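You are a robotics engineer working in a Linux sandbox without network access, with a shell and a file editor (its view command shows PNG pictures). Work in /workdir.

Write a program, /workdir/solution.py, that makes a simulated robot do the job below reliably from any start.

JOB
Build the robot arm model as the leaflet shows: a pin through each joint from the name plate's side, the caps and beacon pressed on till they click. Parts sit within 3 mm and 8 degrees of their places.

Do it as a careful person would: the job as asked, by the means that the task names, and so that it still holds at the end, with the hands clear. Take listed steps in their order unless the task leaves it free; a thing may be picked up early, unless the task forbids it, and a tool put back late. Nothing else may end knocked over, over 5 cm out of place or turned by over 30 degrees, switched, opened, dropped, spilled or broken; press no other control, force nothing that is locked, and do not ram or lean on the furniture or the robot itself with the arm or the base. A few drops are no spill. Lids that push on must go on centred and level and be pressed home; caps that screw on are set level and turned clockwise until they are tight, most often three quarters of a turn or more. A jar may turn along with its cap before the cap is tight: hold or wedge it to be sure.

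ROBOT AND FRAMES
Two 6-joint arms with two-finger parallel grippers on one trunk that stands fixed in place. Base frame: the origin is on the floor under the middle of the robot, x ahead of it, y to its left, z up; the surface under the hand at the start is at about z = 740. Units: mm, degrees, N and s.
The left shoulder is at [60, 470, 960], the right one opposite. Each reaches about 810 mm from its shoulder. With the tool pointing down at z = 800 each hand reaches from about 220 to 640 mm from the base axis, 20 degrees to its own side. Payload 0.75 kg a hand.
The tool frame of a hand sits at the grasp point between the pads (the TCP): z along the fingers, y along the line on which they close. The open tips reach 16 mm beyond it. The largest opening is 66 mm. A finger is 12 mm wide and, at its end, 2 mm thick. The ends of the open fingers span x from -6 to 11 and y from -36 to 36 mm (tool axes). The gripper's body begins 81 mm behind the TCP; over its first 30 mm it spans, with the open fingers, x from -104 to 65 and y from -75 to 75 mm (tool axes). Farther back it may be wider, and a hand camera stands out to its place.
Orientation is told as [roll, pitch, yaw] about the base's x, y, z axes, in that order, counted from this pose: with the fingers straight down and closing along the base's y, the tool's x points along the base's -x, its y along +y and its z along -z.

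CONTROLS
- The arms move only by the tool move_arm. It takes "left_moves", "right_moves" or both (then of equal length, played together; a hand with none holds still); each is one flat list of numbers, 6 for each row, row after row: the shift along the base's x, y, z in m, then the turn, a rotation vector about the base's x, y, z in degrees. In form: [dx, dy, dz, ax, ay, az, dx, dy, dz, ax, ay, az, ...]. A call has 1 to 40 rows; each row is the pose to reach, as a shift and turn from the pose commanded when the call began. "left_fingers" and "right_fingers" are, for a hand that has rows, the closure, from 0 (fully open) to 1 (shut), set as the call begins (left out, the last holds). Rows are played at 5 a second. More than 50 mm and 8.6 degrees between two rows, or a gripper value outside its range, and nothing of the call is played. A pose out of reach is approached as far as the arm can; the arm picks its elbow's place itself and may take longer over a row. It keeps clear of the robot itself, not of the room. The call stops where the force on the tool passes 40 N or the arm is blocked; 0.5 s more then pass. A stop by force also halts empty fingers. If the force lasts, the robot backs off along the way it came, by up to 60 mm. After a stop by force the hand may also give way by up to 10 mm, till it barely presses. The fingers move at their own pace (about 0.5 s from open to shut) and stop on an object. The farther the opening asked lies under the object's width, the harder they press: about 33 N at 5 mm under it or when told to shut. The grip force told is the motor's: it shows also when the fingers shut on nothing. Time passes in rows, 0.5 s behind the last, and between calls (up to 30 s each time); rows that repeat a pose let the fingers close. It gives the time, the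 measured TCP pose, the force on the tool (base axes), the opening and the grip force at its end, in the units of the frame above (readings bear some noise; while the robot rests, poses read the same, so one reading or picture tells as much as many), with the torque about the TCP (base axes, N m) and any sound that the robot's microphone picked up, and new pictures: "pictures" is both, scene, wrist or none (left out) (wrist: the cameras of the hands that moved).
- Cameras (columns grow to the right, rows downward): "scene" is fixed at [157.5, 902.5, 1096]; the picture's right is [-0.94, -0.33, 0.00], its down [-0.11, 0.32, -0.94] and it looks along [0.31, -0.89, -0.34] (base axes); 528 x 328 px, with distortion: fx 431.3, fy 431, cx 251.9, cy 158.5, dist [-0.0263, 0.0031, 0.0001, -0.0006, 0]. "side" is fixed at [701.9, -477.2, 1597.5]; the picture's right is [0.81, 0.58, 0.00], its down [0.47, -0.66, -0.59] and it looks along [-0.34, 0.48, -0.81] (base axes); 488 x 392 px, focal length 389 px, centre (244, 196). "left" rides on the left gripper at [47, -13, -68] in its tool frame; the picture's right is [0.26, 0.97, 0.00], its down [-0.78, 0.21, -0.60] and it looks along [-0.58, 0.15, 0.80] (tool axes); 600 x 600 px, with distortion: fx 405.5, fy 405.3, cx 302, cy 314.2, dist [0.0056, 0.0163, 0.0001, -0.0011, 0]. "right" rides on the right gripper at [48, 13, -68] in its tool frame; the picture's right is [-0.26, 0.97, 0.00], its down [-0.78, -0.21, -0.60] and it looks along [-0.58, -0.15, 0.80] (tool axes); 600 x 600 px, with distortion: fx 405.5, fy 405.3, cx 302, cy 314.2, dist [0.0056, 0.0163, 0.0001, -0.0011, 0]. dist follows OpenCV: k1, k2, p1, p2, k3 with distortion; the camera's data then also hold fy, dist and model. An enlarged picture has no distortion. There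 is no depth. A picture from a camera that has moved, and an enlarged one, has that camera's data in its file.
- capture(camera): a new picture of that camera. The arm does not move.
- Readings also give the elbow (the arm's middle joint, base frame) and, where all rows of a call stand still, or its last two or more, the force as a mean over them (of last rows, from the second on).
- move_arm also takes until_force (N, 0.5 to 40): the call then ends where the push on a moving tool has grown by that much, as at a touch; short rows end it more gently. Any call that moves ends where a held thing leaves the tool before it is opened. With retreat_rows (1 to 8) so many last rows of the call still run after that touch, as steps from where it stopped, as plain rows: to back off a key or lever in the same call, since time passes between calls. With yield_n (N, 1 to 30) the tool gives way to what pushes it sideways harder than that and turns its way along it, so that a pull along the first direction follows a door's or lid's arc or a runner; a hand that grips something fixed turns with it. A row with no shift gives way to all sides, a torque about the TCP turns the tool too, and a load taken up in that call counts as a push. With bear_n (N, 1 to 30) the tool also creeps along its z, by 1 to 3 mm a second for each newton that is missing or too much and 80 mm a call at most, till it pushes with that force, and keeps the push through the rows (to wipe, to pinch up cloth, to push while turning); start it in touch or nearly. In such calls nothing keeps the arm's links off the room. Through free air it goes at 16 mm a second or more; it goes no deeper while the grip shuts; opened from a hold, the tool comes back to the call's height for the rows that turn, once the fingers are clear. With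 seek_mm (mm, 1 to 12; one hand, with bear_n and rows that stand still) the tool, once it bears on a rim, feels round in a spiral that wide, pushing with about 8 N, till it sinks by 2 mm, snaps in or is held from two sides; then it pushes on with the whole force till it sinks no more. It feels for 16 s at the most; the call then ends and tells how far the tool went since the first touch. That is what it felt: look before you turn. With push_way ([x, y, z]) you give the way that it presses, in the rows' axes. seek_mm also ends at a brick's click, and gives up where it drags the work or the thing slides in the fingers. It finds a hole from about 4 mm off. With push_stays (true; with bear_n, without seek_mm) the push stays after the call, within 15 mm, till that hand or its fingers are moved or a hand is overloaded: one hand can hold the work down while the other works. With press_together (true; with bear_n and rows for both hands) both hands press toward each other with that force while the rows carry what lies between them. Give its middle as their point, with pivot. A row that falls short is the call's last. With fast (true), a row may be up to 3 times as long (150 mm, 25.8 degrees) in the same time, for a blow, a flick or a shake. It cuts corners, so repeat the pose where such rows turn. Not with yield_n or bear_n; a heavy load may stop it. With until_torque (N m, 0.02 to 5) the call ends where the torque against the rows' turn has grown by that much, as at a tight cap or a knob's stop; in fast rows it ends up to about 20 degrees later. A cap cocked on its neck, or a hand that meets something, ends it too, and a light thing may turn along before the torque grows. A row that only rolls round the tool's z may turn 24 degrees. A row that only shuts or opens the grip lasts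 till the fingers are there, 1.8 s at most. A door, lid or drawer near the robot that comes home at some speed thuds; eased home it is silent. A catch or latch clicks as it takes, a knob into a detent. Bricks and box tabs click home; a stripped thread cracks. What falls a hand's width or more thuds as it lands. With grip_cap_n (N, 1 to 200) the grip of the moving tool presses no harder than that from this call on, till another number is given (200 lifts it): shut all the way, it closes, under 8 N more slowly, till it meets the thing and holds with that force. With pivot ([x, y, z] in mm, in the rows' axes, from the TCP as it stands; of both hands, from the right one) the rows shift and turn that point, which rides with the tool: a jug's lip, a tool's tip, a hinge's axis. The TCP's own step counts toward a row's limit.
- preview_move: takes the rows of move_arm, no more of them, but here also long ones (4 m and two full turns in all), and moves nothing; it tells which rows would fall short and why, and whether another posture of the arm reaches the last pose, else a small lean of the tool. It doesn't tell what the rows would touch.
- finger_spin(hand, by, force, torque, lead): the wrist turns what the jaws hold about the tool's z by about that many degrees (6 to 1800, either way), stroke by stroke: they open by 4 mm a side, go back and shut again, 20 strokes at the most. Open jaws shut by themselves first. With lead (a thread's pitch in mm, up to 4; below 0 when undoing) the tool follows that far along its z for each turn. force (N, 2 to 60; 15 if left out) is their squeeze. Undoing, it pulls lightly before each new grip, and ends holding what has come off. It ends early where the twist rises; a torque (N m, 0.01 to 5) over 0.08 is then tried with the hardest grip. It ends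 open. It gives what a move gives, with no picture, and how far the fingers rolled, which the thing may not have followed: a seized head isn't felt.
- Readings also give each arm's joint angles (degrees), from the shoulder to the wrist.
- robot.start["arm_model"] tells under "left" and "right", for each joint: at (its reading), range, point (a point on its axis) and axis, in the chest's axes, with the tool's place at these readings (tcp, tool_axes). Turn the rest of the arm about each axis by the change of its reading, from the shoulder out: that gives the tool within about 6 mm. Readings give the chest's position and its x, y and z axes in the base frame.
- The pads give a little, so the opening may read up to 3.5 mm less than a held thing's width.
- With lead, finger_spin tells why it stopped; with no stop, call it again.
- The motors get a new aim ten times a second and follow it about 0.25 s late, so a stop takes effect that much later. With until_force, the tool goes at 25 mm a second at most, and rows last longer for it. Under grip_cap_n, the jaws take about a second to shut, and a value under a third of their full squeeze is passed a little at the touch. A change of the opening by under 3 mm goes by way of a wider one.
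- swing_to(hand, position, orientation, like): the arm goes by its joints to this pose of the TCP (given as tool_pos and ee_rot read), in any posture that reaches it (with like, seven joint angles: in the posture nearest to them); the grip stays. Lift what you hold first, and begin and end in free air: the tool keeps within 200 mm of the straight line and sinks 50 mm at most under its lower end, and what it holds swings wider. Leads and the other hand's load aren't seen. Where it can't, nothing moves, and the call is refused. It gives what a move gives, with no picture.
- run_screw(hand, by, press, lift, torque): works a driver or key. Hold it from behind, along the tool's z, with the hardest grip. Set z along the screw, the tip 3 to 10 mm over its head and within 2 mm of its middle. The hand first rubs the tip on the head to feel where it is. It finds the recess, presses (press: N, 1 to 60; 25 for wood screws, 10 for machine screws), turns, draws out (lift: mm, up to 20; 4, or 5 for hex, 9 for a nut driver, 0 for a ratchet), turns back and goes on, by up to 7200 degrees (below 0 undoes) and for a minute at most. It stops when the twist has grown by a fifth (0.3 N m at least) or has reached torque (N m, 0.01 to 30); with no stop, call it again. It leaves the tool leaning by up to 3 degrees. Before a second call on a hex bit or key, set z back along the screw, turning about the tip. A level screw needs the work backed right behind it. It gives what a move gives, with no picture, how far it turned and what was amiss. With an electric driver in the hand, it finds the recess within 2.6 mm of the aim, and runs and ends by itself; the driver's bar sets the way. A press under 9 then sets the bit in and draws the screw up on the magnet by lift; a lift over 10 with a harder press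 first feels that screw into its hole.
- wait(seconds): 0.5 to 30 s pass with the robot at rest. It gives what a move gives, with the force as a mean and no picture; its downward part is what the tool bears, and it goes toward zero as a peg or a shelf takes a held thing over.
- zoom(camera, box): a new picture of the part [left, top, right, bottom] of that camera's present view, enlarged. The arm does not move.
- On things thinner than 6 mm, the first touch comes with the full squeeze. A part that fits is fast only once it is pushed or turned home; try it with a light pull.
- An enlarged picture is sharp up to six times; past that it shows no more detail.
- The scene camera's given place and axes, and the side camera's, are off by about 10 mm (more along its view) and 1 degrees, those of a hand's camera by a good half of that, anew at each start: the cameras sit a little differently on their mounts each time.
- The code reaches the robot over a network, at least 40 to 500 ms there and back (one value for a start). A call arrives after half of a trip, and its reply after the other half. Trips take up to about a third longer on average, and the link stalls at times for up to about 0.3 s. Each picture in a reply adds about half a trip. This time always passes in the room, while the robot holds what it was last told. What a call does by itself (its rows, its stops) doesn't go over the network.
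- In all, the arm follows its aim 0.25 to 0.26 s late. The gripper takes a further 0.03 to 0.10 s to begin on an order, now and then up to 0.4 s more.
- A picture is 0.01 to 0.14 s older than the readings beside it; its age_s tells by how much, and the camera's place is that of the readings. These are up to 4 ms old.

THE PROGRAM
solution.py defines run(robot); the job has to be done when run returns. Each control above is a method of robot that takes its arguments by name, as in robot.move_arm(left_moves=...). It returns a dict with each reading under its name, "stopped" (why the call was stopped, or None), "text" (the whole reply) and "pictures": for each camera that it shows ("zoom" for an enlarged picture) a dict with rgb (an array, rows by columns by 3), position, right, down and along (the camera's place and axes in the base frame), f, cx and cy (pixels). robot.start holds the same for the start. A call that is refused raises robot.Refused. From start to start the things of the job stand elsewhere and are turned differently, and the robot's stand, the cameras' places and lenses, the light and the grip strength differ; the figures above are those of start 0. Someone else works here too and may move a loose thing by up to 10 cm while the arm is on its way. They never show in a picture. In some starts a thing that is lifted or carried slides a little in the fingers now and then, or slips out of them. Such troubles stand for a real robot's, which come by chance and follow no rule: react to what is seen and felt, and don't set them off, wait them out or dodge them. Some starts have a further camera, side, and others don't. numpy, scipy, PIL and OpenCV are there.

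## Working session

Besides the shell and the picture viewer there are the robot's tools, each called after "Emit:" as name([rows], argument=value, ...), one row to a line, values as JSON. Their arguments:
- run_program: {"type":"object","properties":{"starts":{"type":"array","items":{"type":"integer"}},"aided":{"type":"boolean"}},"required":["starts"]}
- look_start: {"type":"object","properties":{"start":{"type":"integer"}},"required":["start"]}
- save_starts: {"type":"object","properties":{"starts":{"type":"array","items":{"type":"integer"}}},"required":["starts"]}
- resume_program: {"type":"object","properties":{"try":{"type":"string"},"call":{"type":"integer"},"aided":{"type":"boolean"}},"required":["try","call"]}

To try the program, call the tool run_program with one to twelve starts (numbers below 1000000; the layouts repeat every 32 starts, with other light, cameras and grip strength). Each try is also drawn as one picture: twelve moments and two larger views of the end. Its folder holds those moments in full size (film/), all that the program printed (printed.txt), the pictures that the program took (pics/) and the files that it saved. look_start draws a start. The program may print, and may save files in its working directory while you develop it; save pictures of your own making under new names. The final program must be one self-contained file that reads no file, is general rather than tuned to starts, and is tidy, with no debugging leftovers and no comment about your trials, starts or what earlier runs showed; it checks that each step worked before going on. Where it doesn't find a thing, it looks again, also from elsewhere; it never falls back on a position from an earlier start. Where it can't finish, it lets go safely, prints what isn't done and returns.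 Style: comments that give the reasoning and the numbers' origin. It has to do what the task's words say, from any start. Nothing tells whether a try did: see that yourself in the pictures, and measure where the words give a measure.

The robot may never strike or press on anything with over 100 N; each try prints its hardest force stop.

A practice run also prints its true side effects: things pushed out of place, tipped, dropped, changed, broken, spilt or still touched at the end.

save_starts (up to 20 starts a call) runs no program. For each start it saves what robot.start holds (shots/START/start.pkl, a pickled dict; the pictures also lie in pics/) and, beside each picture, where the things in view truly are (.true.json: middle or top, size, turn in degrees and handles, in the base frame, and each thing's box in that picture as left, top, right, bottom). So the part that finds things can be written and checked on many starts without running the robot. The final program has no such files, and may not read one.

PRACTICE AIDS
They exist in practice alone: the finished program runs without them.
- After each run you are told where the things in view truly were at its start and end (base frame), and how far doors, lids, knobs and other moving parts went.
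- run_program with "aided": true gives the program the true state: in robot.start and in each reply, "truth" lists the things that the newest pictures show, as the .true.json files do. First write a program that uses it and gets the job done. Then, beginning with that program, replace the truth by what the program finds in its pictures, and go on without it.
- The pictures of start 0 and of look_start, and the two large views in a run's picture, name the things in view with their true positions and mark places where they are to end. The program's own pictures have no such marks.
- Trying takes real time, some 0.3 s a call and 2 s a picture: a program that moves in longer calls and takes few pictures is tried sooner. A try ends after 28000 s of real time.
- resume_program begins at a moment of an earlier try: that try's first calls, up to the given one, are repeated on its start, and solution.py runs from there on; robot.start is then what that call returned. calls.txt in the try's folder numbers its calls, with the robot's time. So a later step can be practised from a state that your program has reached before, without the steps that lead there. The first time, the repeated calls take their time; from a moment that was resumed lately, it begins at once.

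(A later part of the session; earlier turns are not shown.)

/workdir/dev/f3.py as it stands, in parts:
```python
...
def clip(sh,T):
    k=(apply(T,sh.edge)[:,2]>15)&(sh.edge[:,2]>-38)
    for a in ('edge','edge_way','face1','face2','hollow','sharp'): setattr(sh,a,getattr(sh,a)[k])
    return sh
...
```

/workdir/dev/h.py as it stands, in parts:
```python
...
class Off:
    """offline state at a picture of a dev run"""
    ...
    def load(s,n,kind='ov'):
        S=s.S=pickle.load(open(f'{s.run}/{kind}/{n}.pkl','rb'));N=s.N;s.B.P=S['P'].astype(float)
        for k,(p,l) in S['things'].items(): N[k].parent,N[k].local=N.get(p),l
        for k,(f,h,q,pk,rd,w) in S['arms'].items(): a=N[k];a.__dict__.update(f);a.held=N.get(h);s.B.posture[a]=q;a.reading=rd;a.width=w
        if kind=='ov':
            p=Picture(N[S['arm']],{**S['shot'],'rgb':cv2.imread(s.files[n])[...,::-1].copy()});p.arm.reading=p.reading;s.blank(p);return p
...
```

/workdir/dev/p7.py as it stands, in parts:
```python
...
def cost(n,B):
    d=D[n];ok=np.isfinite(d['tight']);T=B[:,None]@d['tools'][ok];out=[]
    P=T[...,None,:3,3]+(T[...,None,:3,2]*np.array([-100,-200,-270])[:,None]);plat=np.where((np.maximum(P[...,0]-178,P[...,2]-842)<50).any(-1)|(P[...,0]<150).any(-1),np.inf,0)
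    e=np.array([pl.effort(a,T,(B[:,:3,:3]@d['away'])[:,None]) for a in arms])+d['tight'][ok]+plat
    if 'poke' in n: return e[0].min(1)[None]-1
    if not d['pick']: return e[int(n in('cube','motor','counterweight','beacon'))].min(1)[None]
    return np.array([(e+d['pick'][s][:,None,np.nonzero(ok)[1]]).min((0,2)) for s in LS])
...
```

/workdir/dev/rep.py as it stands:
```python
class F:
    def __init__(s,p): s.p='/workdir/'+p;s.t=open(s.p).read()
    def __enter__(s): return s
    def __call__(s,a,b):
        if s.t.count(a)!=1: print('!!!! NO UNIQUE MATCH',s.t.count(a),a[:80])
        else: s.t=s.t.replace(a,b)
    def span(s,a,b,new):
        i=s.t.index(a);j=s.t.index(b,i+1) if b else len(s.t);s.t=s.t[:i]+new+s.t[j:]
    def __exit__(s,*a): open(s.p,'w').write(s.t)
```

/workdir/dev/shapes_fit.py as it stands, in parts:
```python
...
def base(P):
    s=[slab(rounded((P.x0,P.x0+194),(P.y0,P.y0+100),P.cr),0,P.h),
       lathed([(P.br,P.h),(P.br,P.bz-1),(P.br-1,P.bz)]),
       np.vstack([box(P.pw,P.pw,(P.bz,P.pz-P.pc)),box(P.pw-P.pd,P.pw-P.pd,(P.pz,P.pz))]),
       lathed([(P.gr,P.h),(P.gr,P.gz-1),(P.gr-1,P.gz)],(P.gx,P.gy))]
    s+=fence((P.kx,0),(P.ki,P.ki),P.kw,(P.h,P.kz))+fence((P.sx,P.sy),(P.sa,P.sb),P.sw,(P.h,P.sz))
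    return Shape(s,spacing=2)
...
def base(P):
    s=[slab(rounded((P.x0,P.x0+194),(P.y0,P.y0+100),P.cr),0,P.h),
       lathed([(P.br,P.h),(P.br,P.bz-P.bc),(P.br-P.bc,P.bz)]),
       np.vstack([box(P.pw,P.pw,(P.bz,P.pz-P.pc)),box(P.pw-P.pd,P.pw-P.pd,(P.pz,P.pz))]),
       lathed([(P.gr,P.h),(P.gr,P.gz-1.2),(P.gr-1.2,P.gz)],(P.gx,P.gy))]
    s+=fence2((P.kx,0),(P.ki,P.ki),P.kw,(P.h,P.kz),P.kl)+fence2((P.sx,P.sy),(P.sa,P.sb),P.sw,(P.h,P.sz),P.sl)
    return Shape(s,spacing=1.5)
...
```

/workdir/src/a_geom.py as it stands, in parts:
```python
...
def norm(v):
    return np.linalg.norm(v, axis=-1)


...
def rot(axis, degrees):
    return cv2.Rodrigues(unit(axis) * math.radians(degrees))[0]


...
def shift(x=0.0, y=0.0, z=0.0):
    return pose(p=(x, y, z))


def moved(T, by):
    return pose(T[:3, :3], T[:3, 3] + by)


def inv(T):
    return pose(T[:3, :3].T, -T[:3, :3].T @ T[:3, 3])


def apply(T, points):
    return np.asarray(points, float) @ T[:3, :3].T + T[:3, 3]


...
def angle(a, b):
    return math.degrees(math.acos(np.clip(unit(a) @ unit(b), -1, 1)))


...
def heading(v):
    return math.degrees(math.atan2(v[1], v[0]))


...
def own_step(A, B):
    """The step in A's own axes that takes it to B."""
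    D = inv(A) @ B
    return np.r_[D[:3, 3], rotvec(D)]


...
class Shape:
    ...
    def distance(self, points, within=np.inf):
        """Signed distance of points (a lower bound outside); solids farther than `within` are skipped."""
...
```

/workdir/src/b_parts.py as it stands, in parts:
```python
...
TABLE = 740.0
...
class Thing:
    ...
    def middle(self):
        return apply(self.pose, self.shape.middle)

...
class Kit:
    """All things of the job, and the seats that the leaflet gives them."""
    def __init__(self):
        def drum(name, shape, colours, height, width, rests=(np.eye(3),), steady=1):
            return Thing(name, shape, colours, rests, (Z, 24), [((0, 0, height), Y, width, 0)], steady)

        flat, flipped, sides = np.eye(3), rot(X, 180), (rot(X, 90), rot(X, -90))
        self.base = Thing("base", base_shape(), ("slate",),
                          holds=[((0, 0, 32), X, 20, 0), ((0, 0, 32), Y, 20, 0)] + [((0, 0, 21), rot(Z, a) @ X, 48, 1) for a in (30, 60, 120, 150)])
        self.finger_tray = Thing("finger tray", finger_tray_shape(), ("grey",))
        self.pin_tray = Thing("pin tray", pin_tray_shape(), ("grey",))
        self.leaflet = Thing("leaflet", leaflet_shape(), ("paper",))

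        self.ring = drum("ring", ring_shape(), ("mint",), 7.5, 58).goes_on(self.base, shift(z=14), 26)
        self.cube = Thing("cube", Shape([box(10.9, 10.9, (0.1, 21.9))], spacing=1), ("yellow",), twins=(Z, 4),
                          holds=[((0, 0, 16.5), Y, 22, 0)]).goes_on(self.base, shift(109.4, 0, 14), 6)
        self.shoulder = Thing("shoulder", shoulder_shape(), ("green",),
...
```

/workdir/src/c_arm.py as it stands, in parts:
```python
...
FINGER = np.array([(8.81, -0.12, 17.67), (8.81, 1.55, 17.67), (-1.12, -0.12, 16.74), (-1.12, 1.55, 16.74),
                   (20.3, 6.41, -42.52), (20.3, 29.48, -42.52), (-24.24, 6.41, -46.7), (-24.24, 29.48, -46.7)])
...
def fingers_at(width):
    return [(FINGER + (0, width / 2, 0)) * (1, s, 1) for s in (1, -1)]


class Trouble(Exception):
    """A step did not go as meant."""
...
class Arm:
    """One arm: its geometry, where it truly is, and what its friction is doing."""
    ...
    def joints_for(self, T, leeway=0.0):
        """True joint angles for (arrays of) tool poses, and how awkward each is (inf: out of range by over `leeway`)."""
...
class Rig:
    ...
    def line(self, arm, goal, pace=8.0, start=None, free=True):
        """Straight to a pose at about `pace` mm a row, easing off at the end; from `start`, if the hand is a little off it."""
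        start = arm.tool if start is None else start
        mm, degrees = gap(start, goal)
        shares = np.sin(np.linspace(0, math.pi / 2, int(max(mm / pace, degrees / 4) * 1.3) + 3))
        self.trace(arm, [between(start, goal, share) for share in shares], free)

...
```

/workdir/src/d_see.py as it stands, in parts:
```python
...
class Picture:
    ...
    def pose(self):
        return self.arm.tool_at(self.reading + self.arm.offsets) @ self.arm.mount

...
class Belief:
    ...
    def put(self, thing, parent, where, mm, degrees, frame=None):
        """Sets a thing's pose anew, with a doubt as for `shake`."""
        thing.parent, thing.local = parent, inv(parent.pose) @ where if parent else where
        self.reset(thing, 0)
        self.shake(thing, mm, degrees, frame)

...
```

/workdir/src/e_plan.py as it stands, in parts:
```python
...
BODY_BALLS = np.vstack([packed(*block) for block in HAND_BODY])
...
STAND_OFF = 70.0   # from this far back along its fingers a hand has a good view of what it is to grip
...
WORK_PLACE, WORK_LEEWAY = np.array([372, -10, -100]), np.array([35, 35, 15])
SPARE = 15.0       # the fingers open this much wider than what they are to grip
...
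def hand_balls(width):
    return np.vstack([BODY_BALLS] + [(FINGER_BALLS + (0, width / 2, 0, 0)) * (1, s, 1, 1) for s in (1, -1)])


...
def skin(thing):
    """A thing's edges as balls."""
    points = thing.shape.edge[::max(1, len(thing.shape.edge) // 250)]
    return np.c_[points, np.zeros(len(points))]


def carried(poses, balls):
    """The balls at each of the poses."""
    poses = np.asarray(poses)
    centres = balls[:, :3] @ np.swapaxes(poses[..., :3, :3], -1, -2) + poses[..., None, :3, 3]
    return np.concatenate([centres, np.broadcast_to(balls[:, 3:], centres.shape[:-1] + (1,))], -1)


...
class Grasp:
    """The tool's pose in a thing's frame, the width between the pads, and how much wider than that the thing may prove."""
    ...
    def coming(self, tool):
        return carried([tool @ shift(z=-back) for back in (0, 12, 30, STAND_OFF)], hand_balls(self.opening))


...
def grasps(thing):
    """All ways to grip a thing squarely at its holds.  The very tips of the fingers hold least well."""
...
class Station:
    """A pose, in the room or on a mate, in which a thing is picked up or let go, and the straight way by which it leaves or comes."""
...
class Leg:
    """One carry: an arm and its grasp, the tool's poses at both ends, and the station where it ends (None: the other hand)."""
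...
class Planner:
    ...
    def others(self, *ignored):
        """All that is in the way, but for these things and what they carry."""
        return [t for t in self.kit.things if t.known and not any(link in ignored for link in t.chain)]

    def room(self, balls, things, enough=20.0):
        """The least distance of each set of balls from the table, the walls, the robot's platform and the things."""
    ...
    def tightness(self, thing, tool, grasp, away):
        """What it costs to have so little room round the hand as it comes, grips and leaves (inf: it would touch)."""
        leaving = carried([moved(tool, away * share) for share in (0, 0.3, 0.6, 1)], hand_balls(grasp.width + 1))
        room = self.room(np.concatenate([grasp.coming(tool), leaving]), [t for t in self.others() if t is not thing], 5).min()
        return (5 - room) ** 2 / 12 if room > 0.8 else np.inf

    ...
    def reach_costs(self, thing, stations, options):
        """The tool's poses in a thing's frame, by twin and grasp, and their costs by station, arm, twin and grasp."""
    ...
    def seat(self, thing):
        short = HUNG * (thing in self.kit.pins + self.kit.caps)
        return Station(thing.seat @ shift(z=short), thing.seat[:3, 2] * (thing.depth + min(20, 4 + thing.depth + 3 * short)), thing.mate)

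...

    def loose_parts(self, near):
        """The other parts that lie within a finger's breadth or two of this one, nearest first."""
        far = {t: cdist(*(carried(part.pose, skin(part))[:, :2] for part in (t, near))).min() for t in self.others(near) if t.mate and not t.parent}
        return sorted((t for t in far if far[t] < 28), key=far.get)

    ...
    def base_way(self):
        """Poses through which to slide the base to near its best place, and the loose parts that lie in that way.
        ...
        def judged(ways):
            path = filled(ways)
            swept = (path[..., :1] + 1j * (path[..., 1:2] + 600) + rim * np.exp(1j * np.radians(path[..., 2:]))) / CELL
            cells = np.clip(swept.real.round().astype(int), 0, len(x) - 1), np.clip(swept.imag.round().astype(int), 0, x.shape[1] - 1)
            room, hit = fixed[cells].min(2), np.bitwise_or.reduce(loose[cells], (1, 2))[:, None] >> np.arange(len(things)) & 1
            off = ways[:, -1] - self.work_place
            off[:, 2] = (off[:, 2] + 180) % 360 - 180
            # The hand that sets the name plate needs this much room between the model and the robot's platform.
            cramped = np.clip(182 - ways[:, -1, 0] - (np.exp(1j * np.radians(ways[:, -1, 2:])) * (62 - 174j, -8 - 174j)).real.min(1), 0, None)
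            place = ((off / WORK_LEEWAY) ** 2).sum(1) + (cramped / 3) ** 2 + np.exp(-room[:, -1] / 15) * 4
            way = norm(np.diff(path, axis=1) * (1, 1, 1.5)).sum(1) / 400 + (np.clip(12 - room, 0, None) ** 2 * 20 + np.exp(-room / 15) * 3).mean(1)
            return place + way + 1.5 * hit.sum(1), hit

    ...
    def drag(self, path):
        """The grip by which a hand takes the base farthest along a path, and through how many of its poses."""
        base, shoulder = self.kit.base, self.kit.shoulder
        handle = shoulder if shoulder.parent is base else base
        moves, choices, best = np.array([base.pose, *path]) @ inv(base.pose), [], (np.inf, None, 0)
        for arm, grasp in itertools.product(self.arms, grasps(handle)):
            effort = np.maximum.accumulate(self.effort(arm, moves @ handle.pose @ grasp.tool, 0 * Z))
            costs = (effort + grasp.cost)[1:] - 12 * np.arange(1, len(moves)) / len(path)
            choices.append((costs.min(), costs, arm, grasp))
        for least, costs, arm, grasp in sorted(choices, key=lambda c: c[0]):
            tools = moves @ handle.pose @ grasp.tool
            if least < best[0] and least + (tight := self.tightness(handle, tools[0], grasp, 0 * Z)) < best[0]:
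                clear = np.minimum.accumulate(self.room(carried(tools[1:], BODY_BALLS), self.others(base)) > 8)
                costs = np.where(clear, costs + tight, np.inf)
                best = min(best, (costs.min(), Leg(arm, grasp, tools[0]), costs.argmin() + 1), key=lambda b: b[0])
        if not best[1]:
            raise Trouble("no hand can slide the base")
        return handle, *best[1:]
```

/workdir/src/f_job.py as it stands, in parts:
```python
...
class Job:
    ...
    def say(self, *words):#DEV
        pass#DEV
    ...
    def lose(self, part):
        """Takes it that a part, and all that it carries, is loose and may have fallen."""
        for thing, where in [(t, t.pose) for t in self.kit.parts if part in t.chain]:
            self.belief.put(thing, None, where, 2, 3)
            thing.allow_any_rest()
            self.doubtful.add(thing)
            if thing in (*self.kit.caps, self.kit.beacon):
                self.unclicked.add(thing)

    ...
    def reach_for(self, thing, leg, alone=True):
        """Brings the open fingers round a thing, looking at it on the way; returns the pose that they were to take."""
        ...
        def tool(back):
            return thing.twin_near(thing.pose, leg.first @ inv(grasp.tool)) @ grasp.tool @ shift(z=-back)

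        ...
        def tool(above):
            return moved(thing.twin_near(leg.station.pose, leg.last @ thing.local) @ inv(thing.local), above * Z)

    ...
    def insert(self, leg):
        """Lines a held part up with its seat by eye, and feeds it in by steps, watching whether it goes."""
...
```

```bash
cd /workdir/dev && cat > t1.py <<'EOF'
from h import *
np.set_printoptions(precision=1,suppress=True,linewidth=200)
def why(o,thing,station):
    pl=o.pl;options=grasps(thing);own,cost=pl.reach_costs(thing,[station],options);tools=station.pose@own
    for a,arm in enumerate(o.arms):
        c=cost[0,a];idx=np.argwhere(c<np.inf);print(arm.name,len(idx),c.min())
        L=[]
        for tw,g in idx:
            t=pl.tightness(thing,tools[tw,g],options[g],station.away)
            if t<np.inf: L.append((c[tw,g]+t,t,tools[tw,g][:3,2],arm.joints_for(tools[tw,g])[0]))
        for l in sorted(L,key=lambda l:l[0])[:4]: print('  ',*l)
    L=[(t,tools[tw,g][:3,2].round(2),[arm.joints_for(tools[tw,g])[0].round() for arm in o.arms]) for tw in range(0,len(own)) for g in range(len(options)) if tools[tw,g][2,2]<0.2 and (t:=pl.tightness(thing,tools[tw,g],options[g],station.away))<np.inf]
    print('free',len(L))
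    for l in L[::max(1,len(L)//12)]: print('   ',*l)
if __name__=='__main__':
    o=Off('036_start19');o.load(614,'ck');why(o,o.kit.beacon,o.pl.seat(o.kit.beacon))
    o=Off('036_start21');o.load(195,'ck');t=o.kit.upper_arm;why(o,t,Station(t.pose));print([x.name for x in o.pl.loose_parts(t)])
EOF
python t1.py; cd ..; dev/mo 036_start21 2 450 192 194 195 | tail -1
```

```text
left 1680 0.01098135
right 1301 0.01098135
free 2
    0.6692083045438761 [ 0.3 -0.6 -0.7] [array([ -59.,   31.,  121., -170.,   17.,  174.]), array([ 74.,  82.,  11., -33., 118., 130.])]
    0.5095369536814999 [ 0.3 -0.6 -0.7] [array([ -59.,   31.,  121., -170.,   17.,  174.]), array([ 74.,  82.,  11., -33., 118., 130.])]
left 0 inf
right 0 inf
free 301
    1.3006638950049418 [ 0.1  0.2 -1. ] [array([-37.,  79.,  11.,  15.,  90., -90.]), array([44., 79., 11.,  3., 75., -9.])]
    0.6462178942853335 [ 0.3  0.3 -0.9] [array([-39.,  81.,  11.,  26.,  89.,  88.]), array([ 44.,  81.,  11.,   5.,  63., 170.])]
    0.062260657460988446 [-0.1 -0.1 -1. ] [array([-32.,  79.,  11.,  -4.,  91.,  96.]), array([ 45.,  79.,  11.,  -0.,  94., 172.])]
    0.0 [ 0.   0.1 -1. ] [array([-32.,  78.,  11.,   5.,  90., -85.]), array([45., 79., 11.,  1., 86., -8.])]
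    0.05851345315057802 [ 0.4  0.6 -0.7] [array([-44.,  84.,  11.,  46.,  91.,  82.]), array([ 43.,  84.,  11.,  11.,  40., 165.])]
    1.4066355028926563 [-0.  0. -1.] [array([-28.,  79.,  11.,   0.,  90., -97.]), array([ 46.,  79.,  11.,   1.,  90., -23.])]
    0.0 [ 0.2  0.6 -0.8] [array([-40.,  83.,  11.,  39.,  99.,  74.]), array([ 41.,  83.,  11.,  22.,  51., 145.])]
    0.32321678748809907 [-0.1 -0.1 -1. ] [array([-32.,  79.,  11.,  -5.,  91., -85.]), array([45., 79., 11., -0., 95., -8.])]
    0.3676139042896127 [ 0.4  0.6 -0.7] [array([-45.,  83.,  11.,  44.,  92., -99.]), array([ 43.,  84.,  11.,  11.,  41., -14.])]
    1.3074079226557829 [ 0.1  0.1 -1. ] [array([-36.,  79.,  11.,   6.,  90.,  91.]), array([ 44.,  79.,  11.,   1.,  84., 172.])]
    0.05515463540072266 [-0.3 -0.3 -0.9] [array([-27.,  80.,  11., -25.,  94., -80.]), array([ 46.,  80.,  11.,  -3., 114.,  -8.])]
    0.013773404901964539 [ 0.1  0.2 -1. ] [array([-40.,  79.,  11.,  10.,  93.,  72.]), array([ 43.,  79.,  11.,   5.,  81., 154.])]
    0.0 [-0.2 -0.5 -0.9] [array([-28.,  81.,  11., -29.,  85., -94.]), array([ 47.,  80.,  11., -11., 116., -24.])]
[]
```

```bash
cd /workdir/dev && cat > t2.py <<'EOF'
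from t1 import *
import collections
o=Off('036_start19');o.load(614,'ck');pl=o.pl;t=o.kit.beacon;st=pl.seat(t);options=grasps(t);own,cost=pl.reach_costs(t,[st],options);tools=st.pose@own
C=collections.Counter()
for tw in range(0,len(own)):
  for g in range(0,len(options),5):
    if cost[0,:,tw,g].min()<np.inf:
        b=options[g].coming(tools[tw,g]);C['all']+=1
        for x in pl.others():
            if x is not t and pl.room(b,[x],5).min()<0.8: C[x.name]+=1
print(C)
for x in o.kit.things: print(x.name,x.parent and x.parent.name,x.middle.round(),x.pose[2,:3].round(2))
EOF
python t2.py
```

```text
Counter({'all': 403, 'forearm': 400, 'upper arm': 376, 'elbow pin': 367, 'shoulder': 356, 'counterweight': 350, 'motor': 298, 'elbow cap': 293, 'shoulder pin': 250, 'gripper head': 186, 'wrist pin': 171, 'shoulder cap': 157, 'wrist cap': 148, 'inner finger': 132, 'base': 122, 'outer finger': 118, 'ring': 91, 'cube': 83, 'finger tray': 83, 'pin tray': 77, 'leaflet': 77, 'name plate': 77})
base None [355. -29. 759.] [-0.  0.  1.]
finger tray None [475. 166. 769.] [-0.  0.  1.]
pin tray None [ 429. -273.  747.] [-0. -0.  1.]
leaflet None [819. -87. 875.] [0. 0. 1.]
ring base [355.   7. 758.] [-0.  0.  1.]
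cube base [ 378. -100.  763.] [0. 0. 1.]
shoulder base [352.  21. 791.] [ 0. -0.  1.]
motor shoulder [347.  47. 794.] [ 0. -0.  1.]
upper arm shoulder [354.  16. 849.] [-0. -0.  1.]
shoulder pin shoulder [355.   7. 803.] [-0.  1.  0.]
shoulder cap shoulder [375.  11. 803.] [ 0. -1. -0.]
forearm upper arm [358.   1. 894.] [-0.1 -0.   1. ]
elbow pin forearm [351.  25. 896.] [-0.1  1.   0. ]
elbow cap forearm [371.  30. 895.] [-0.1 -1.  -0. ]
counterweight forearm [344.  60. 919.] [-0.1 -0.   1. ]
gripper head forearm [377. -83. 888.] [-0.1 -0.   1. ]
wrist pin gripper head [371. -61. 887.] [-0.1  1.   0. ]
wrist cap gripper head [391. -56. 887.] [-0.1 -1.  -0. ]
inner finger gripper head [379. -89. 881.] [-0.1 -0.   1. ]
outer finger gripper head [ 384. -110.  879.] [-0.1  0.   1. ]
beacon None [ 612. -374.  753.] [-0.  0.  1.]
name plate pin tray [ 419. -351.  760.] [-0. -0.  1.]
```

```bash
cd /workdir/dev && grep -h "plan beacon" ../runs/036*/log.txt | cut -c1-90 | head -14; cat > t2.py <<'EOF'
from t1 import *
o=Off('036_start19');o.load(614,'ck');pl=o.pl;t=o.kit.beacon;st=pl.seat(t);options=grasps(t);own,cost=pl.reach_costs(t,[st],options);tools=st.pose@own
print(len(options),sorted({(round(angle(g.tool[:3,2],-Z)*np.sign(g.tool[0,2]))) for g in options}))
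B=inv(o.kit.base.pose)
for tw in (6,18):
  for g,op in enumerate(options):
    if abs(op.cost-(9/13)**4)<1e-6 and round(angle(op.tool[:3,2],-Z))%15==0:
        T=tools[tw,g];b=op.coming(T);print((B@T)[:3,2],(B@T)[:3,0],cost[0,:,tw,g],round(pl.room(b,[],5).min()),[(x.name,round(r)) for x in pl.others() if x is not t and (r:=pl.room(b,[x],5).min())<min(0.8,pl.room(b,[],5).min())])
EOF
python t2.py | cut -c1-220
```

```text
607 1429s plan beacon [2.7] [('right', 20, 45, 45)]
661 1365s plan beacon [] []
666 1405s plan beacon [13.2, inf, inf] [('left', 20, 46, 45)]
628 1234s plan beacon [2.9] [('right', 20, 39, 40)]
718 1473s plan beacon [4.2] [('right', 20, 39, 40)]
661 1506s plan beacon [inf, 13.8, inf] [('right', 20, 49, 50), ('left', 20, 40, 40)]
676 1560s plan beacon [2.7] [('left', 20, 43, 40)]
662 1351s plan beacon [3.0] [('right', 20, 39, 40)]
656 1583s plan beacon [3.1] [('right', 20, 46, 45)]
662 1376s plan beacon [3.8] [('left', 20, 50, 50)]
614 1256s plan beacon [] []
619 1296s plan beacon [] []
623 1330s plan beacon [] []
627 1364s plan beacon [] []
288 [-175, -170, -165, -160, -155, -150, -145, -140, -135, -130, -125, -120, -115, -110, -105, -100, -95, -90, -85, -80, -75, -70, -65, -60, -55, -50, -45, -40, -35, -30, -25, -20, -15, -10, -5, 0, 5, 10, 15, 20, 25, 30,
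[ 0. -0.  1.] [ 0.  1. -0.] [inf inf] -289 []
[0.  0.3 1. ] [ 0.   1.  -0.3] [inf inf] -283 []
[0.  0.5 0.9] [ 0.   0.9 -0.5] [inf inf] -258 []
[0.  0.7 0.7] [ 0.   0.7 -0.7] [inf inf] -216 []
[0.  0.9 0.5] [ 0.   0.5 -0.9] [inf inf] -159 []
[0.  1.  0.3] [-0.   0.3 -1. ] [inf inf] -171 []
[ 0.  1. -0.] [-0.  0. -1.] [inf inf] -120 []
[ 0.   1.  -0.3] [-0.  -0.3 -1. ] [inf inf] -74 []
[ 0.   0.9 -0.5] [-0.  -0.5 -0.9] [1.9 1.9] -52 []
[ 0.   0.7 -0.7] [-0.  -0.7 -0.7] [1.1 1.1] -25 []
[ 0.   0.5 -0.9] [-0.  -0.9 -0.5] [0.6 0.6] 0 [('upper arm', -10), ('forearm', -16), ('elbow pin', -10), ('counterweight', -13)]
[-0.   0.3 -1. ] [-0.  -1.  -0.3] [0.2 0.2] 5 [('upper arm', -20), ('forearm', -21), ('elbow pin', -16), ('elbow cap', -17), ('counterweight', -25)]
[-0.  0. -1.] [-0. -1.  0.] [0.1 0.1] 5 [('shoulder', 0), ('upper arm', -20), ('shoulder pin', -5), ('forearm', -22), ('elbow pin', -26), ('elbow cap', -20), ('counterweight', -21)]
[-0.  -0.3 -1. ] [-0.  -1.   0.3] [0.2 inf] 5 [('shoulder', -6), ('upper arm', -22), ('shoulder pin', -5), ('forearm', -28), ('elbow pin', -27), ('elbow cap', -31), ('counterweight', -25)]
[-0.  -0.5 -0.9] [-0.  -0.9  0.5] [0.6 inf] 5 [('shoulder', -14), ('upper arm', -21), ('shoulder pin', -5), ('shoulder cap', -10), ('forearm', -26), ('elbow pin', -27), ('elbow cap', -34), ('counterweight', -16)]
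[-0.  -0.7 -0.7] [-0.  -0.7  0.7] [ 2. inf] 5 [('base', -4), ('finger tray', -4), ('shoulder', -13), ('upper arm', -19), ('shoulder pin', -9), ('shoulder cap', -14), ('forearm', -16), ('elbow pin', -12), ('elbow cap', -1
[-0.  -0.9 -0.5] [-0.  -0.5  0.9] [inf inf] -16 [('finger tray', -21), ('upper arm', -17)]
[-0.  -1.  -0.3] [ 0.  -0.3  1. ] [inf inf] -53 []
[-0. -1.  0.] [ 0. -0.  1.] [inf inf] -86 []
[-0.  -1.   0.3] [0.  0.3 1. ] [inf inf] -142 []
[-0.  -0.9  0.5] [0.  0.5 0.9] [inf inf] -188 []
[-0.  -0.7  0.7] [0.  0.7 0.7] [inf inf] -220 []
[-0.  -0.5  0.9] [0.  0.9 0.5] [inf inf] -260 []
[ 0.  -0.3  1. ] [0.  1.  0.3] [inf inf] -284 []
[ 0. -0.  1.] [-0. -1.  0.] [inf inf] -289 []
[ 0.  -0.3  1. ] [-0.  -1.  -0.3] [inf inf] -283 []
[-0.  -0.5  0.9] [-0.  -0.9 -0.5] [inf inf] -258 []
[-0.  -0.7  0.7] [-0.  -0.7 -0.7] [inf inf] -215 []
[-0.  -0.9  0.5] [-0.  -0.5 -0.9] [inf inf] -158 []
[-0.  -1.   0.3] [-0.  -0.3 -1. ] [inf inf] -91 []
[-0. -1.  0.] [-0.  0. -1.] [inf inf] -42 []
[-0.  -1.  -0.3] [-0.   0.3 -1. ] [inf inf] -20 []
[-0.  -0.9 -0.5] [ 0.   0.5 -0.9] [inf inf] 3 [('base', -8), ('finger tray', -1), ('shoulder', -15), ('upper arm', -15), ('shoulder pin', -8), ('shoulder cap', -14), ('forearm', -21), ('elbow pin', -12), ('elbow cap', -2
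[-0.  -0.7 -0.7] [ 0.   0.7 -0.7] [1.6 inf] 5 [('base', -1), ('shoulder', -12), ('upper arm', -20), ('shoulder pin', -8), ('shoulder cap', -15), ('forearm', -21), ('elbow pin', -17), ('elbow cap', -18), ('counterweight',
[-0.  -0.5 -0.9] [ 0.   0.9 -0.5] [0.6 inf] 5 [('shoulder', -10), ('upper arm', -24), ('shoulder pin', -5), ('shoulder cap', -5), ('forearm', -30), ('elbow pin', -27), ('elbow cap', -29), ('counterweight', -23)]
[-0.  -0.3 -1. ] [ 0.   1.  -0.3] [0.2 inf] 5 [('shoulder', -6), ('upper arm', -27), ('shoulder pin', -5), ('forearm', -33), ('elbow pin', -26), ('elbow cap', -26), ('counterweight', -26)]
[-0.  0. -1.] [ 0.  1. -0.] [0.1 0.1] 5 [('shoulder', 0), ('upper arm', -15), ('shoulder pin', 0), ('forearm', -17), ('elbow pin', -26), ('elbow cap', -14), ('counterweight', -15)]
[-0.   0.3 -1. ] [0.  1.  0.3] [0.2 0.2] -7 [('upper arm', -14), ('forearm', -13), ('elbow pin', -16)]
[ 0.   0.5 -0.9] [0.  0.9 0.5] [0.6 0.6] -31 []
[ 0.   0.7 -0.7] [0.  0.7 0.7] [1.1 1.1] -58 []
[ 0.   0.9 -0.5] [0.  0.5 0.9] [inf inf] -84 []
[ 0.   1.  -0.3] [0.  0.3 1. ] [inf inf] -127 []
[ 0.  1. -0.] [ 0. -0.  1.] [inf inf] -125 []
[0.  1.  0.3] [ 0.  -0.3  1. ] [inf inf] -169 []
[0.  0.9 0.5] [-0.  -0.5  0.9] [inf inf] -188 []
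[0.  0.7 0.7] [-0.  -0.7  0.7] [inf inf] -220 []
[0.  0.5 0.9] [-0.  -0.9  0.5] [inf inf] -261 []
[0.  0.3 1. ] [-0.  -1.   0.3] [inf inf] -284 []
```

```bash
cd /workdir/dev && cat > t3.py <<'EOF'
from h import *
from multiprocessing import Pool
kit=Kit();arms=[Arm('left'),Arm('right')];pl=Planner(kit,arms)
for a in arms: a.reading=a.joints_for(pose(np.diag([-1.0, 1, -1]), (280, 450 * a.side, 1080)))[0]
def place(x,y,h,upto):
    kit.base.local=pose(rot(Z,h),(x,y,TABLE))@shift(*-kit.base.shape.middle*(1,1,0))
    for t in kit.parts: t.parent=t.local=None
    for t in kit.parts[:kit.parts.index(upto)]: t.parent,t.local=t.mate,t.seat
def best(t,options,st):
    own,cost=pl.reach_costs(t,[st],options);tools=st.pose@own;out=[];seen={}
    for a in range(2):
        c=cost[0,a];b=np.inf
        for k in np.argsort(c,None):
            tw,g=np.unravel_index(k,c.shape)
            if not c[tw,g]<b or c[tw,g]>12: break
            if t is kit.beacon and tools[tw,g][2,2]<-0.85: continue
            if k not in seen: seen[k]=pl.tightness(t,tools[tw,g],options[g],st.away)
            b=min(b,c[tw,g]+seen[k])
        out.append(b)
    return out
f=lambda v:'--' if v>99 else f'{v:2.0f}'
def ev(p):
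    place(*p,kit.beacon);b=best(kit.beacon,[g for g in grasps(kit.beacon) if g.cost<0.3],pl.seat(kit.beacon))
    return f(b[0])+'/'+f(b[1])
if __name__=='__main__':
  grasps(kit.beacon)
  with Pool(2) as P:
    for y in (-60,-10):
        print('y',y,'x=',list(range(345,421,15)))
        for h in (-120,-110,-100,-90,-80): print(h,'  '.join(P.map(ev,[(x,y,h) for x in range(345,421,15)])),flush=True)
EOF
time python t3.py; python - <<'EOF'
import pickle,glob
S=pickle.load(open(glob.glob('/workdir/shots/0/start.pkl')[0],'rb'))
print([j['range'] for j in S['arm_model']['left']['joints']] if 'joints' in S['arm_model']['left'] else S['arm_model']['left'])
EOF
```

```text
y -60 x= [345, 360, 375, 390, 405, 420]
-120  1/ 2   1/ 1   1/ 1   1/ 1   1/ 1   1/ 1
-110  2/ 2   2/ 2   1/ 1   1/ 1   1/ 1   1/ 1
-100  3/--   1/ 1   1/ 2   1/ 1   1/ 1   1/ 1
-90  5/--   4/--   1/ 1   1/ 1   1/ 1   1/ 1
-80 --/--  --/--   6/--   1/ 1   1/ 1   1/ 1
y -10 x= [345, 360, 375, 390, 405, 420]
-120  1/ 2   1/ 2   1/ 2   1/ 2   1/ 3   1/ 3
-110  2/--   2/ 2   1/ 1   1/ 1   1/ 1   1/ 1
-100  3/--   2/ 4   2/ 2   1/ 1   1/ 1   1/ 1
-90  4/--   4/--   1/ 2   1/ 1   1/ 1   1/ 1
-80 --/--  11/--   8/--   1/ 1   1/ 1   1/ 1
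{'at': [44.24, 22.68, 0.0, 79.11, 0.01, 79.12, 44.11], 'range': [[-175.0, 175.0], [-104.0, 70.0], [0.0, 0.0], [2.0, 178.0], [-175.0, 175.0], [-105.0, 126.0], [-175.0, 175.0]], 'point': [[60.0, 470.0, -48.0], [60.0, 470.0, 0.0], [60.0, 470.0, 0.0], [182.2, 351.0, 253.8], [322.5, 214.4, 212.9], [392.6, 146.1, 192.5], [391.4, 147.2, 87.8]], 'axis': [[0.0, 0.0, -1.0], [0.6977, 0.7164, 0.0], [0.0, 0.0, 0.0], [0.6977, 0.7164, 0.0], [-0.7013, 0.683, 0.2044], [0.6977, 0.7164, -0.0002], [0.0116, -0.0111, 0.9999]], 'slides': [False, False, False, False, False, False, False], 'tcp': [390.4, 148.3, -7.2], 'tool_axes': [[-0.9999, 0.0014, 0.0108], [0.0015, 0.9999, 0.0111], [-0.0108, 0.0111, -0.9999]]}
real	0m40.163s
user	1m16.413s
sys	0m0.186s
```

```bash
cd /workdir && cat > /tmp/e.py <<'EOF'
import sys; sys.path.insert(0,'/workdir/dev')
from rep import F
with F('src/e_plan.py') as r:
    r.span("""            # The hand that sets the name plate needs""","""            return place + way""","""            # The hands that set the name plate and the beacon need this much room between the model and the robot's platform.
            plate, plate_end, beacon = ways[:, -1, 0] + np.outer((62 - 174j, -8 - 174j, -77 - 32j), np.exp(1j * np.radians(ways[:, -1, 2]))).real
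            cramped = np.maximum.reduce([182 - plate, 182 - plate_end, 342 - beacon]).clip(0)
            place = ((off / WORK_LEEWAY) ** 2).sum(1) + (cramped / 3) ** 2 + np.exp(-room[:, -1] / 15) * 4
            way = norm(np.diff(path, axis=1) * (1, 1, 1.5)).sum(1) / 400 + ((10 - room).clip(0) ** 2 * 10 + np.exp(-room / 15) * 3).mean(1)
""")
    r.span("""        base, shoulder = self.kit.base, self.kit.shoulder
""",None,"""        base = self.kit.base
        moves, choices, best = np.array([base.pose, *path]) @ inv(base.pose), [], (np.inf,)
        for handle in (t for t in (base, self.kit.shoulder) if base in t.chain):
            for arm, grasp in itertools.product(self.arms, grasps(handle)):
                effort = np.maximum.accumulate(self.effort(arm, moves @ handle.pose @ grasp.tool, 0 * Z))
                choices.append(((effort + grasp.cost)[1:] - 12 * np.arange(1, len(moves)) / len(path), handle, arm, grasp))
        for costs, handle, arm, grasp in sorted(choices, key=lambda c: c[0].min()):
            tools = moves @ handle.pose @ grasp.tool
            if costs.min() < best[0] and costs.min() + (tight := self.tightness(handle, tools[0], grasp, 0 * Z)) < best[0]:
                clear = np.minimum.accumulate(self.room(carried(tools[1:], BODY_BALLS), self.others(base)) > 8)
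                costs = np.where(clear, costs + tight, np.inf)
                best = min(best, (costs.min(), handle, Leg(arm, grasp, tools[0]), costs.argmin() + 1), key=lambda b: b[0])
        if np.isinf(best[0]):
            raise Trouble("no hand can slide the base")
        return best[1:]
""")
    r("""    def loose_parts(self, near):""","""    def stroke(self, thing):
        \"\"\"Where fingertips can bear on top of a part that no hand can grip, and draw it nearer over free table.\"\"\"
        spot, choices = apply(thing.pose, thing.holds[0][0]), [(np.inf, None)]
        for arm, lean, aside in itertools.product(self.arms, range(20, 60, 6), range(-60, 61, 30)):
            outward = rot(Z, heading(spot - arm.shoulder))
            tools = [pose(outward @ rot(Y, 180 - lean), spot + up * Z) @ shift(*-FINGER[0]) for up in range(40, 0, -1)]
            tool = moved(tools[np.argmax(self.room(carried(tools, hand_balls(6)), [thing]) < 0)], 3 * Z)
            grasp, way = Grasp(inv(thing.pose) @ tool, 6 - SPARE), rot(Z, aside) @ outward @ (-60 * X)
            swept = carried([moved(thing.pose, share * way + 3 * Z) for share in (0.3, 0.6, 1)], skin(thing))
            if self.room(swept, self.others(thing)).min() > 1:
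                cost = self.effort(arm, tool, way) + self.tightness(thing, tool, grasp, way) + abs(aside) / 30
                choices.append((cost, Leg(arm, grasp, tool, moved(tool, way))))
        return min(choices, key=lambda c: c[0])[1]

    def loose_parts(self, near):""")
with F('src/b_parts.py') as r:
    r("""holds=[((0, 0, 32), X, 20, 0), ((0, 0, 32), Y, 20, 0)] + [""","""holds=[((0, 0, 32), X, 20, 0), ((0, 0, 32), Y, 20, 0), ((45, -46.1, 20), Y, 11.8, 6)]
                          + [""")
with F('src/f_job.py') as r:
    r("""        self.doubtful.add(thing)
        raise Trouble(f"no hand gets at the {thing.name}")
""","""        self.draw_nearer(thing)

    def draw_nearer(self, part):
        \"\"\"The pads have more friction on a part than the table has, so it follows fingertips that bear on it.\"\"\"
        self.doubtful.add(part)
        leg = self.planner.stroke(part)
        if not leg:
            raise Trouble(f"no hand gets at the {part.name}")
        arm, way = leg.arm, (leg.last - leg.first)[:3, 3]
        bearing = moved(self.reach_for(part, leg), -10 * Z)
        self.rig.line(arm, bearing, 3, free=False)
        self.say("stroke", arm.force, own_step(bearing, arm.tool))#DEV
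        self.rig.line(arm, moved(bearing, way), 5, bearing, free=False)
        self.say("stroke", arm.force, own_step(moved(bearing, way), arm.tool))#DEV
        self.belief.put(part, None, moved(part.pose, way), (10, 10, 1), (1, 1, 10))
        arm.way_out = arm.tool @ shift(z=-STAND_OFF)
""")
EOF
python /tmp/e.py; cd dev; cat > t4.py <<'EOF'
from t1 import *
o=Off('036_start21');o.load(195,'ck');t=o.kit.upper_arm;t0=time.time();l=o.pl.stroke(t);print(l.arm.name,l.first,l.last[:3,3],l.arm.joints_for(l.first),time.time()-t0)
o=Off('036_start19');o.load(40,'ck')
for k in range(3):
    path,b=o.pl.base_way();print(apply(path[-1], o.kit.base.shape.middle)[:2], heading(path[-1][:, 0]),b)
o.load(614,'ck');path,b=o.pl.base_way();print(apply(path[-1], o.kit.base.shape.middle)[:2], heading(path[-1][:, 0]),b);h,l,c=o.pl.drag(path);print(h.name,l.arm.name,l.grasp.width,c,l.first)
EOF
python t4.py; cd ..; dev/go 036_start21 195 2 250 | head -2
```

```text
RESUME = "/workdir/runs/036_start21/ck/195.pkl"; MAXSHAKE = 2; MAXCALL = 250
2336 linesTraceback (most recent call last):
  File "/workdir/dev/t4.py", line 2, in <module>
    o=Off('036_start21');o.load(195,'ck');t=o.kit.upper_arm;t0=time.time();l=o.pl.stroke(t);print(l.arm.name,l.first,l.last[:3,3],l.arm.joints_for(l.first),time.time()-t0)
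                                                                                                  ^^^^^
AttributeError: 'NoneType' object has no attribute 'arm'
Exception ignored on flushing sys.stdout:
BrokenPipeError: [Errno 32] Broken pipe
```

Emit:
resume_program(try="036_start21", call=195, aided=true)

```text
start 21: the program ran to its end; ended at 441 s after 15 calls; force stops 0; side effects: none; picture: runs/037_start21/film.png
truly, at the start (base frame, mm): model base middle [409.0, 9.0, 760.0], turned 13.0 degrees; pale green base ring middle [651.0, 288.0, 745.0], turned 145.0 degrees; green shoulder middle [620.0, -2.0, 769.0], turned 22.0 degrees; model motor middle [483.0, -140.0, 754.0], turned 59.0 degrees; cream upper arm middle [637.0, 103.0, 747.0], turned 158.0 degrees; green forearm middle [295.0, 250.0, 761.0], turned 81.0 degrees; steel counterweight middle [569.0, -187.0, 747.0], turned 43.0 degrees; cream gripper head middle [634.0, 208.0, 753.0], turned 10.0 degrees; orange finger middle [475.0, 162.0, 774.0], turned -88.0 degrees; orange finger middle [528.0, 163.0, 774.0], turned -88.0 degrees; black joint pin middle [431.0, -222.0, 757.0], turned -83.0 degrees; black joint pin middle [437.0, -270.0, 757.0], turned -83.0 degrees; black joint pin middle [443.0, -317.0, 757.0], turned -83.0 degrees; yellow cube middle [633.0, -243.0, 751.0], turned 7.0 degrees; green name plate middle [474.0, -368.0, 761.0], turned 7.0 degrees; blue pin cap middle [487.0, -215.0, 757.0], turned -83.0 degrees
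truly, at the end (base frame, mm): model base middle [373.0, -15.0, 760.0], turned -99.0 degrees; pale green base ring middle [386.0, 18.0, 759.0], turned 110.0 degrees; green shoulder middle [388.0, 32.0, 793.0], turned -99.0 degrees; model motor middle [393.0, 59.0, 795.0], turned -9.0 degrees; cream upper arm middle [637.0, 103.0, 747.0], turned 158.0 degrees; green forearm middle [295.0, 250.0, 761.0], turned 81.0 degrees; steel counterweight middle [569.0, -187.0, 747.0], turned 43.0 degrees; cream gripper head middle [634.0, 208.0, 753.0], turned 10.0 degrees; orange finger middle [475.0, 162.0, 774.0], turned -88.0 degrees; orange finger middle [528.0, 163.0, 774.0], turned -88.0 degrees; black joint pin middle [431.0, -222.0, 757.0], turned -83.0 degrees; black joint pin middle [437.0, -270.0, 757.0], turned -83.0 degrees; black joint pin middle [443.0, -317.0, 757.0], turned -83.0 degrees; yellow cube middle [370.0, -90.0, 765.0], turned -9.0 degrees; green name plate middle [474.0, -368.0, 761.0], turned 7.0 degrees; blue pin cap middle [487.0, -215.0, 757.0], turned -83.0 degrees
                          ^^^^^^^^^^^^^^^^^^^^^^^^^^^^^^
RuntimeError: dev stop
```

```bash
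cd /workdir/dev; cat > t5.py <<'EOF'
from t1 import *
o=Off('036_start21');o.load(195,'ck');thing=o.kit.upper_arm;self=o.pl
spot=apply(thing.pose, thing.holds[0][0])
for arm, lean, aside in itertools.product(self.arms[:1], range(32, 60, 12), range(-90, 91, 30)):
    outward = rot(Z, heading(spot - arm.shoulder))
    tools = [pose(outward @ rot(Y, 180 - lean), spot + up * Z) @ shift(*-FINGER[0]) for up in range(40, 0, -1)]
    tool = moved(tools[np.argmax(self.room(carried(tools, hand_balls(6)), [thing]) < 0)], 3 * Z)
    grasp, way = Grasp(inv(thing.pose) @ tool, 6 - SPARE), rot(Z, aside) @ outward @ (-60 * X)
    swept = carried([moved(thing.pose, share * way + 3 * Z) for share in (0.3, 0.6, 1)], skin(thing))
    print(lean,aside,tool[:3,3],self.room(swept, self.others(thing)),self.effort(arm, tool, way),self.tightness(thing, tool, grasp, way))
EOF
python t5.py; cd ..; dev/mo 036_start21 2 450 192 195
```

```text
32 -90 [632.  104.4 777. ] [2.9 2.9 2.9] 0.6889724309489882 0.6518575749954647
32 -60 [632.  104.4 777. ] [ 2.9  1.2 -2.3] 0.5503718303394716 inf
32 -30 [632.  104.4 777. ] [ 2.9  2.1 -3.9] 0.6699289802252684 inf
32 0 [632.  104.4 777. ] [ 2.9  2.9 -3. ] 0.7616225326391586 inf
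32 30 [632.  104.4 777. ] [2.9 2.9 2.9] 0.6701159686041743 inf
32 60 [632.  104.4 777. ] [2.9 2.9 2.9] 0.5503956850607531 inf
32 90 [632.  104.4 777. ] [2.9 2.9 2.9] 0.6879813738105974 0.0
44 -90 [628.6 106.6 776.2] [2.9 2.9 2.9] 4.9865765022048265 inf
44 -60 [628.6 106.6 776.2] [ 2.9  1.2 -2.3] 5.901089113666351 inf
44 -30 [628.6 106.6 776.2] [ 2.9  2.1 -3.9] inf inf
44 0 [628.6 106.6 776.2] [ 2.9  2.9 -3. ] inf inf
44 30 [628.6 106.6 776.2] [2.9 2.9 2.9] inf inf
44 60 [628.6 106.6 776.2] [2.9 2.9 2.9] 5.9034523416880145 inf
44 90 [628.6 106.6 776.2] [2.9 2.9 2.9] 4.9881151534187635 inf
56 -90 [625.4 108.6 774.6] [2.9 2.9 2.9] inf inf
56 -60 [625.4 108.6 774.6] [ 2.9  1.2 -2.3] inf inf
56 -30 [625.4 108.6 774.6] [ 2.9  2.1 -3.9] inf inf
56 0 [625.4 108.6 774.6] [ 2.9  2.9 -3. ] inf inf
56 30 [625.4 108.6 774.6] [2.9 2.9 2.9] inf inf
56 60 [625.4 108.6 774.6] [2.9 2.9 2.9] inf inf
56 90 [625.4 108.6 774.6] [2.9 2.9 2.9] inf inf
```

```bash
cd /workdir && cat > /tmp/e.py <<'EOF'
import sys; sys.path.insert(0,'/workdir/dev')
from rep import F
with F('src/e_plan.py') as r:
    r.span("""    def stroke(self, thing):""","""    def loose_parts(self, near):""","""    def stroke(self, thing):
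        \"\"\"How fingertips can bear on top of a part and draw it nearer over free table; best by one end, which turns it too.\"\"\"
        tips, choices = np.vstack(fingers_at(6)), []
        for twin, (point, *_) in itertools.product(thing.twins[:2], thing.holds):
            above = apply(thing.pose @ twin, point) + np.arange(45, 0, -0.5)[:, None] * Z
            for top in above[thing.shape.distance(apply(inv(thing.pose), above)) <= 0][:1]:
                for arm, lean, roll in itertools.product(self.arms, range(20, 55, 8), (0, -50, 50)):
                    outward = rot(Z, heading(top - arm.shoulder))
                    R = outward @ rot(Y, 180 - lean) @ rot(Z, roll)
                    tool = pose(R, top + 3 * Z - R @ tips[tips @ R[2] < (tips @ R[2]).min() + 0.1].mean(0))
                    for aside in range(-60, 61, 30) if arm.joints_for(tool)[1] < np.inf else ():
                        way = rot(Z, aside) @ outward @ (-50 * X)
                        cost = self.effort(arm, tool, way) + (abs(aside) + abs(roll)) / 50 - norm((top - thing.middle)[:2]) / 20
                        choices.append((cost, way, Leg(arm, Grasp(inv(thing.pose) @ tool, 6 - SPARE), tool)))
        for cost, way, leg in sorted(choices, key=lambda c: c[0]):
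            swept = carried([moved(thing.pose, share * way + 3 * Z) for share in (0.3, 0.6, 1)], skin(thing))
            if min(self.room(swept, self.others(thing)).min(), self.room(leg.grasp.coming(leg.first), [thing]).min()) > 1 \\
                    and cost + self.tightness(thing, leg.first, leg.grasp, way) < np.inf:
                return leg, way
        raise Trouble(f"no hand gets at the {thing.name}")

""")
with F('src/f_job.py') as r:
    r("""        leg = self.planner.stroke(part)
        if not leg:
            raise Trouble(f"no hand gets at the {part.name}")
        arm, way = leg.arm, (leg.last - leg.first)[:3, 3]
        bearing = moved(self.reach_for(part, leg), -10 * Z)
""","""        leg, way = self.planner.stroke(part)
        arm, bearing = leg.arm, moved(self.reach_for(part, leg), -10 * Z)
""")
EOF
python /tmp/e.py; cd dev; sed -i 's/l=o.pl.stroke(t);print(l.arm.name,l.first,l.last\[:3,3\]/l,w=o.pl.stroke(t);print(l.arm.name,l.first,w/' t4.py; python t4.py && cd .. && dev/go 036_start21 195 2 250 >/dev/null
```

```text
left [[ -0.7   0.6   0.4 605.7]
 [  0.5   0.8  -0.3  61.8]
 [ -0.5   0.   -0.9 776.8]
 [  0.    0.    0.    1. ]] [-49.6   5.9   0. ] (array([-36.8,  65.6,  39.3,   0. ,  47.2,  -0. ]), array(2.1)) 0.1882030963897705
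[366.  -49.5] -110.63446098074334 []
[366.3 -51.1] -111.17252438566071 []
[366.4 -49.8] -110.94062121419542 []
[366.5 -51.2] -113.2046952857521 []Traceback (most recent call last):
  File "/workdir/dev/t4.py", line 6, in <module>
    o.load(614,'ck');path,b=o.pl.base_way();print(apply(path[-1], o.kit.base.shape.middle)[:2], heading(path[-1][:, 0]),b);h,l,c=o.pl.drag(path);print(h.name,l.arm.name,l.grasp.width,c,l.first)
                                                                                                                                 ~~~~~~~~~^^^^^^
  File "/workdir/src/e_plan.py", line 513, in drag
    raise Trouble("no hand can slide the base")
c_arm.Trouble: no hand can slide the base
```

```bash
cd /workdir && cat > /tmp/e.py <<'EOF'
import sys; sys.path.insert(0,'/workdir/dev')
from rep import F
with F('src/b_parts.py') as r:
    r("""((0, 0, 32), Y, 20, 0), ((45, -46.1, 20), Y, 11.8, 6)]""","""((0, 0, 32), Y, 20, 0), ((45, -46.1, 20), Y, 11.8, 6), ((116, 0, 19), Y, 28.8, 6)]""")
EOF
python /tmp/e.py; cd dev;  python t4.py | tail -5; cd .. && dev/go 036_start21 195 2 250 >/dev/null
```

```text
 [  0.    0.    0.    1. ]] [-49.6   5.9   0. ] (array([-36.8,  65.6,  39.3,   0. ,  47.2,  -0. ]), array(2.1)) 0.1962451934814453
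[366.  -49.5] -110.63446098074334 []
[366.3 -51.1] -111.17252438566071 []
[366.4 -49.8] -110.94062121419542 []
[366.5 -51.2] -113.2046952857521 []Traceback (most recent call last):
  File "/workdir/dev/t4.py", line 6, in <module>
    o.load(614,'ck');path,b=o.pl.base_way();print(apply(path[-1], o.kit.base.shape.middle)[:2], heading(path[-1][:, 0]),b);h,l,c=o.pl.drag(path);print(h.name,l.arm.name,l.grasp.width,c,l.first)
                                                                                                                                 ~~~~~~~~~^^^^^^
  File "/workdir/src/e_plan.py", line 513, in drag
    raise Trouble("no hand can slide the base")
c_arm.Trouble: no hand can slide the base
```

Emit:
resume_program(try="036_start21", call=195, aided=true)

```text
start 21: the program ran to its end; ended at 582 s after 79 calls; force stops 0; side effects: none; picture: runs/038_start21/film.png
truly, at the start (base frame, mm): model base middle [409.0, 9.0, 760.0], turned 13.0 degrees; pale green base ring middle [651.0, 288.0, 745.0], turned 145.0 degrees; green shoulder middle [620.0, -2.0, 769.0], turned 22.0 degrees; model motor middle [483.0, -140.0, 754.0], turned 59.0 degrees; cream upper arm middle [637.0, 103.0, 747.0], turned 158.0 degrees; green forearm middle [295.0, 250.0, 761.0], turned 81.0 degrees; steel counterweight middle [569.0, -187.0, 747.0], turned 43.0 degrees; cream gripper head middle [634.0, 208.0, 753.0], turned 10.0 degrees; orange finger middle [475.0, 162.0, 774.0], turned -88.0 degrees; orange finger middle [528.0, 163.0, 774.0], turned -88.0 degrees; black joint pin middle [431.0, -222.0, 757.0], turned -83.0 degrees; black joint pin middle [437.0, -270.0, 757.0], turned -83.0 degrees; black joint pin middle [443.0,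 -317.0, 757.0], turned -83.0 degrees; yellow cube middle [633.0, -243.0, 751.0], turned 7.0 degrees; green name plate middle [474.0, -368.0, 761.0], turned 7.0 degrees; blue pin cap middle [487.0, -215.0, 757.0], turned -83.0 degrees
truly, at the end (base frame, mm): model base middle [373.0, -15.0, 760.0], turned -99.0 degrees; pale green base ring middle [386.0, 18.0, 759.0], turned 110.0 degrees; green shoulder middle [389.0, 32.0, 793.0], turned -99.0 degrees; model motor middle [393.0, 58.0, 795.0], turned -9.0 degrees; cream upper arm middle [388.0, 29.0, 850.0], turned -99.0 degrees; green forearm middle [295.0, 250.0, 761.0], turned 81.0 degrees; steel counterweight middle [569.0, -187.0, 747.0], turned 43.0 degrees; cream gripper head middle [634.0, 208.0, 753.0], turned 10.0 degrees; orange finger middle [475.0, 162.0, 774.0], turned -88.0 degrees; orange finger middle [528.0, 163.0, 774.0], turned -88.0 degrees; black joint pin middle [431.0, -222.0, 757.0], turned -83.0 degrees; black joint pin middle [437.0, -270.0, 757.0], turned -83.0 degrees; black joint pin middle [443.0, -317.0, 757.0], turned -83.0 degrees; yellow cube middle [370.0, -90.0, 765.0], turned -9.0 degrees; green name plate middle [474.0, -368.0, 761.0], turned 7.0 degrees; blue pin cap middle [487.0, -215.0, 757.0], turned -83.0 degrees
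                          ^^^^^^^^^^^^^^^^^^^^^^^^^^^^^^
RuntimeError: dev stop
```

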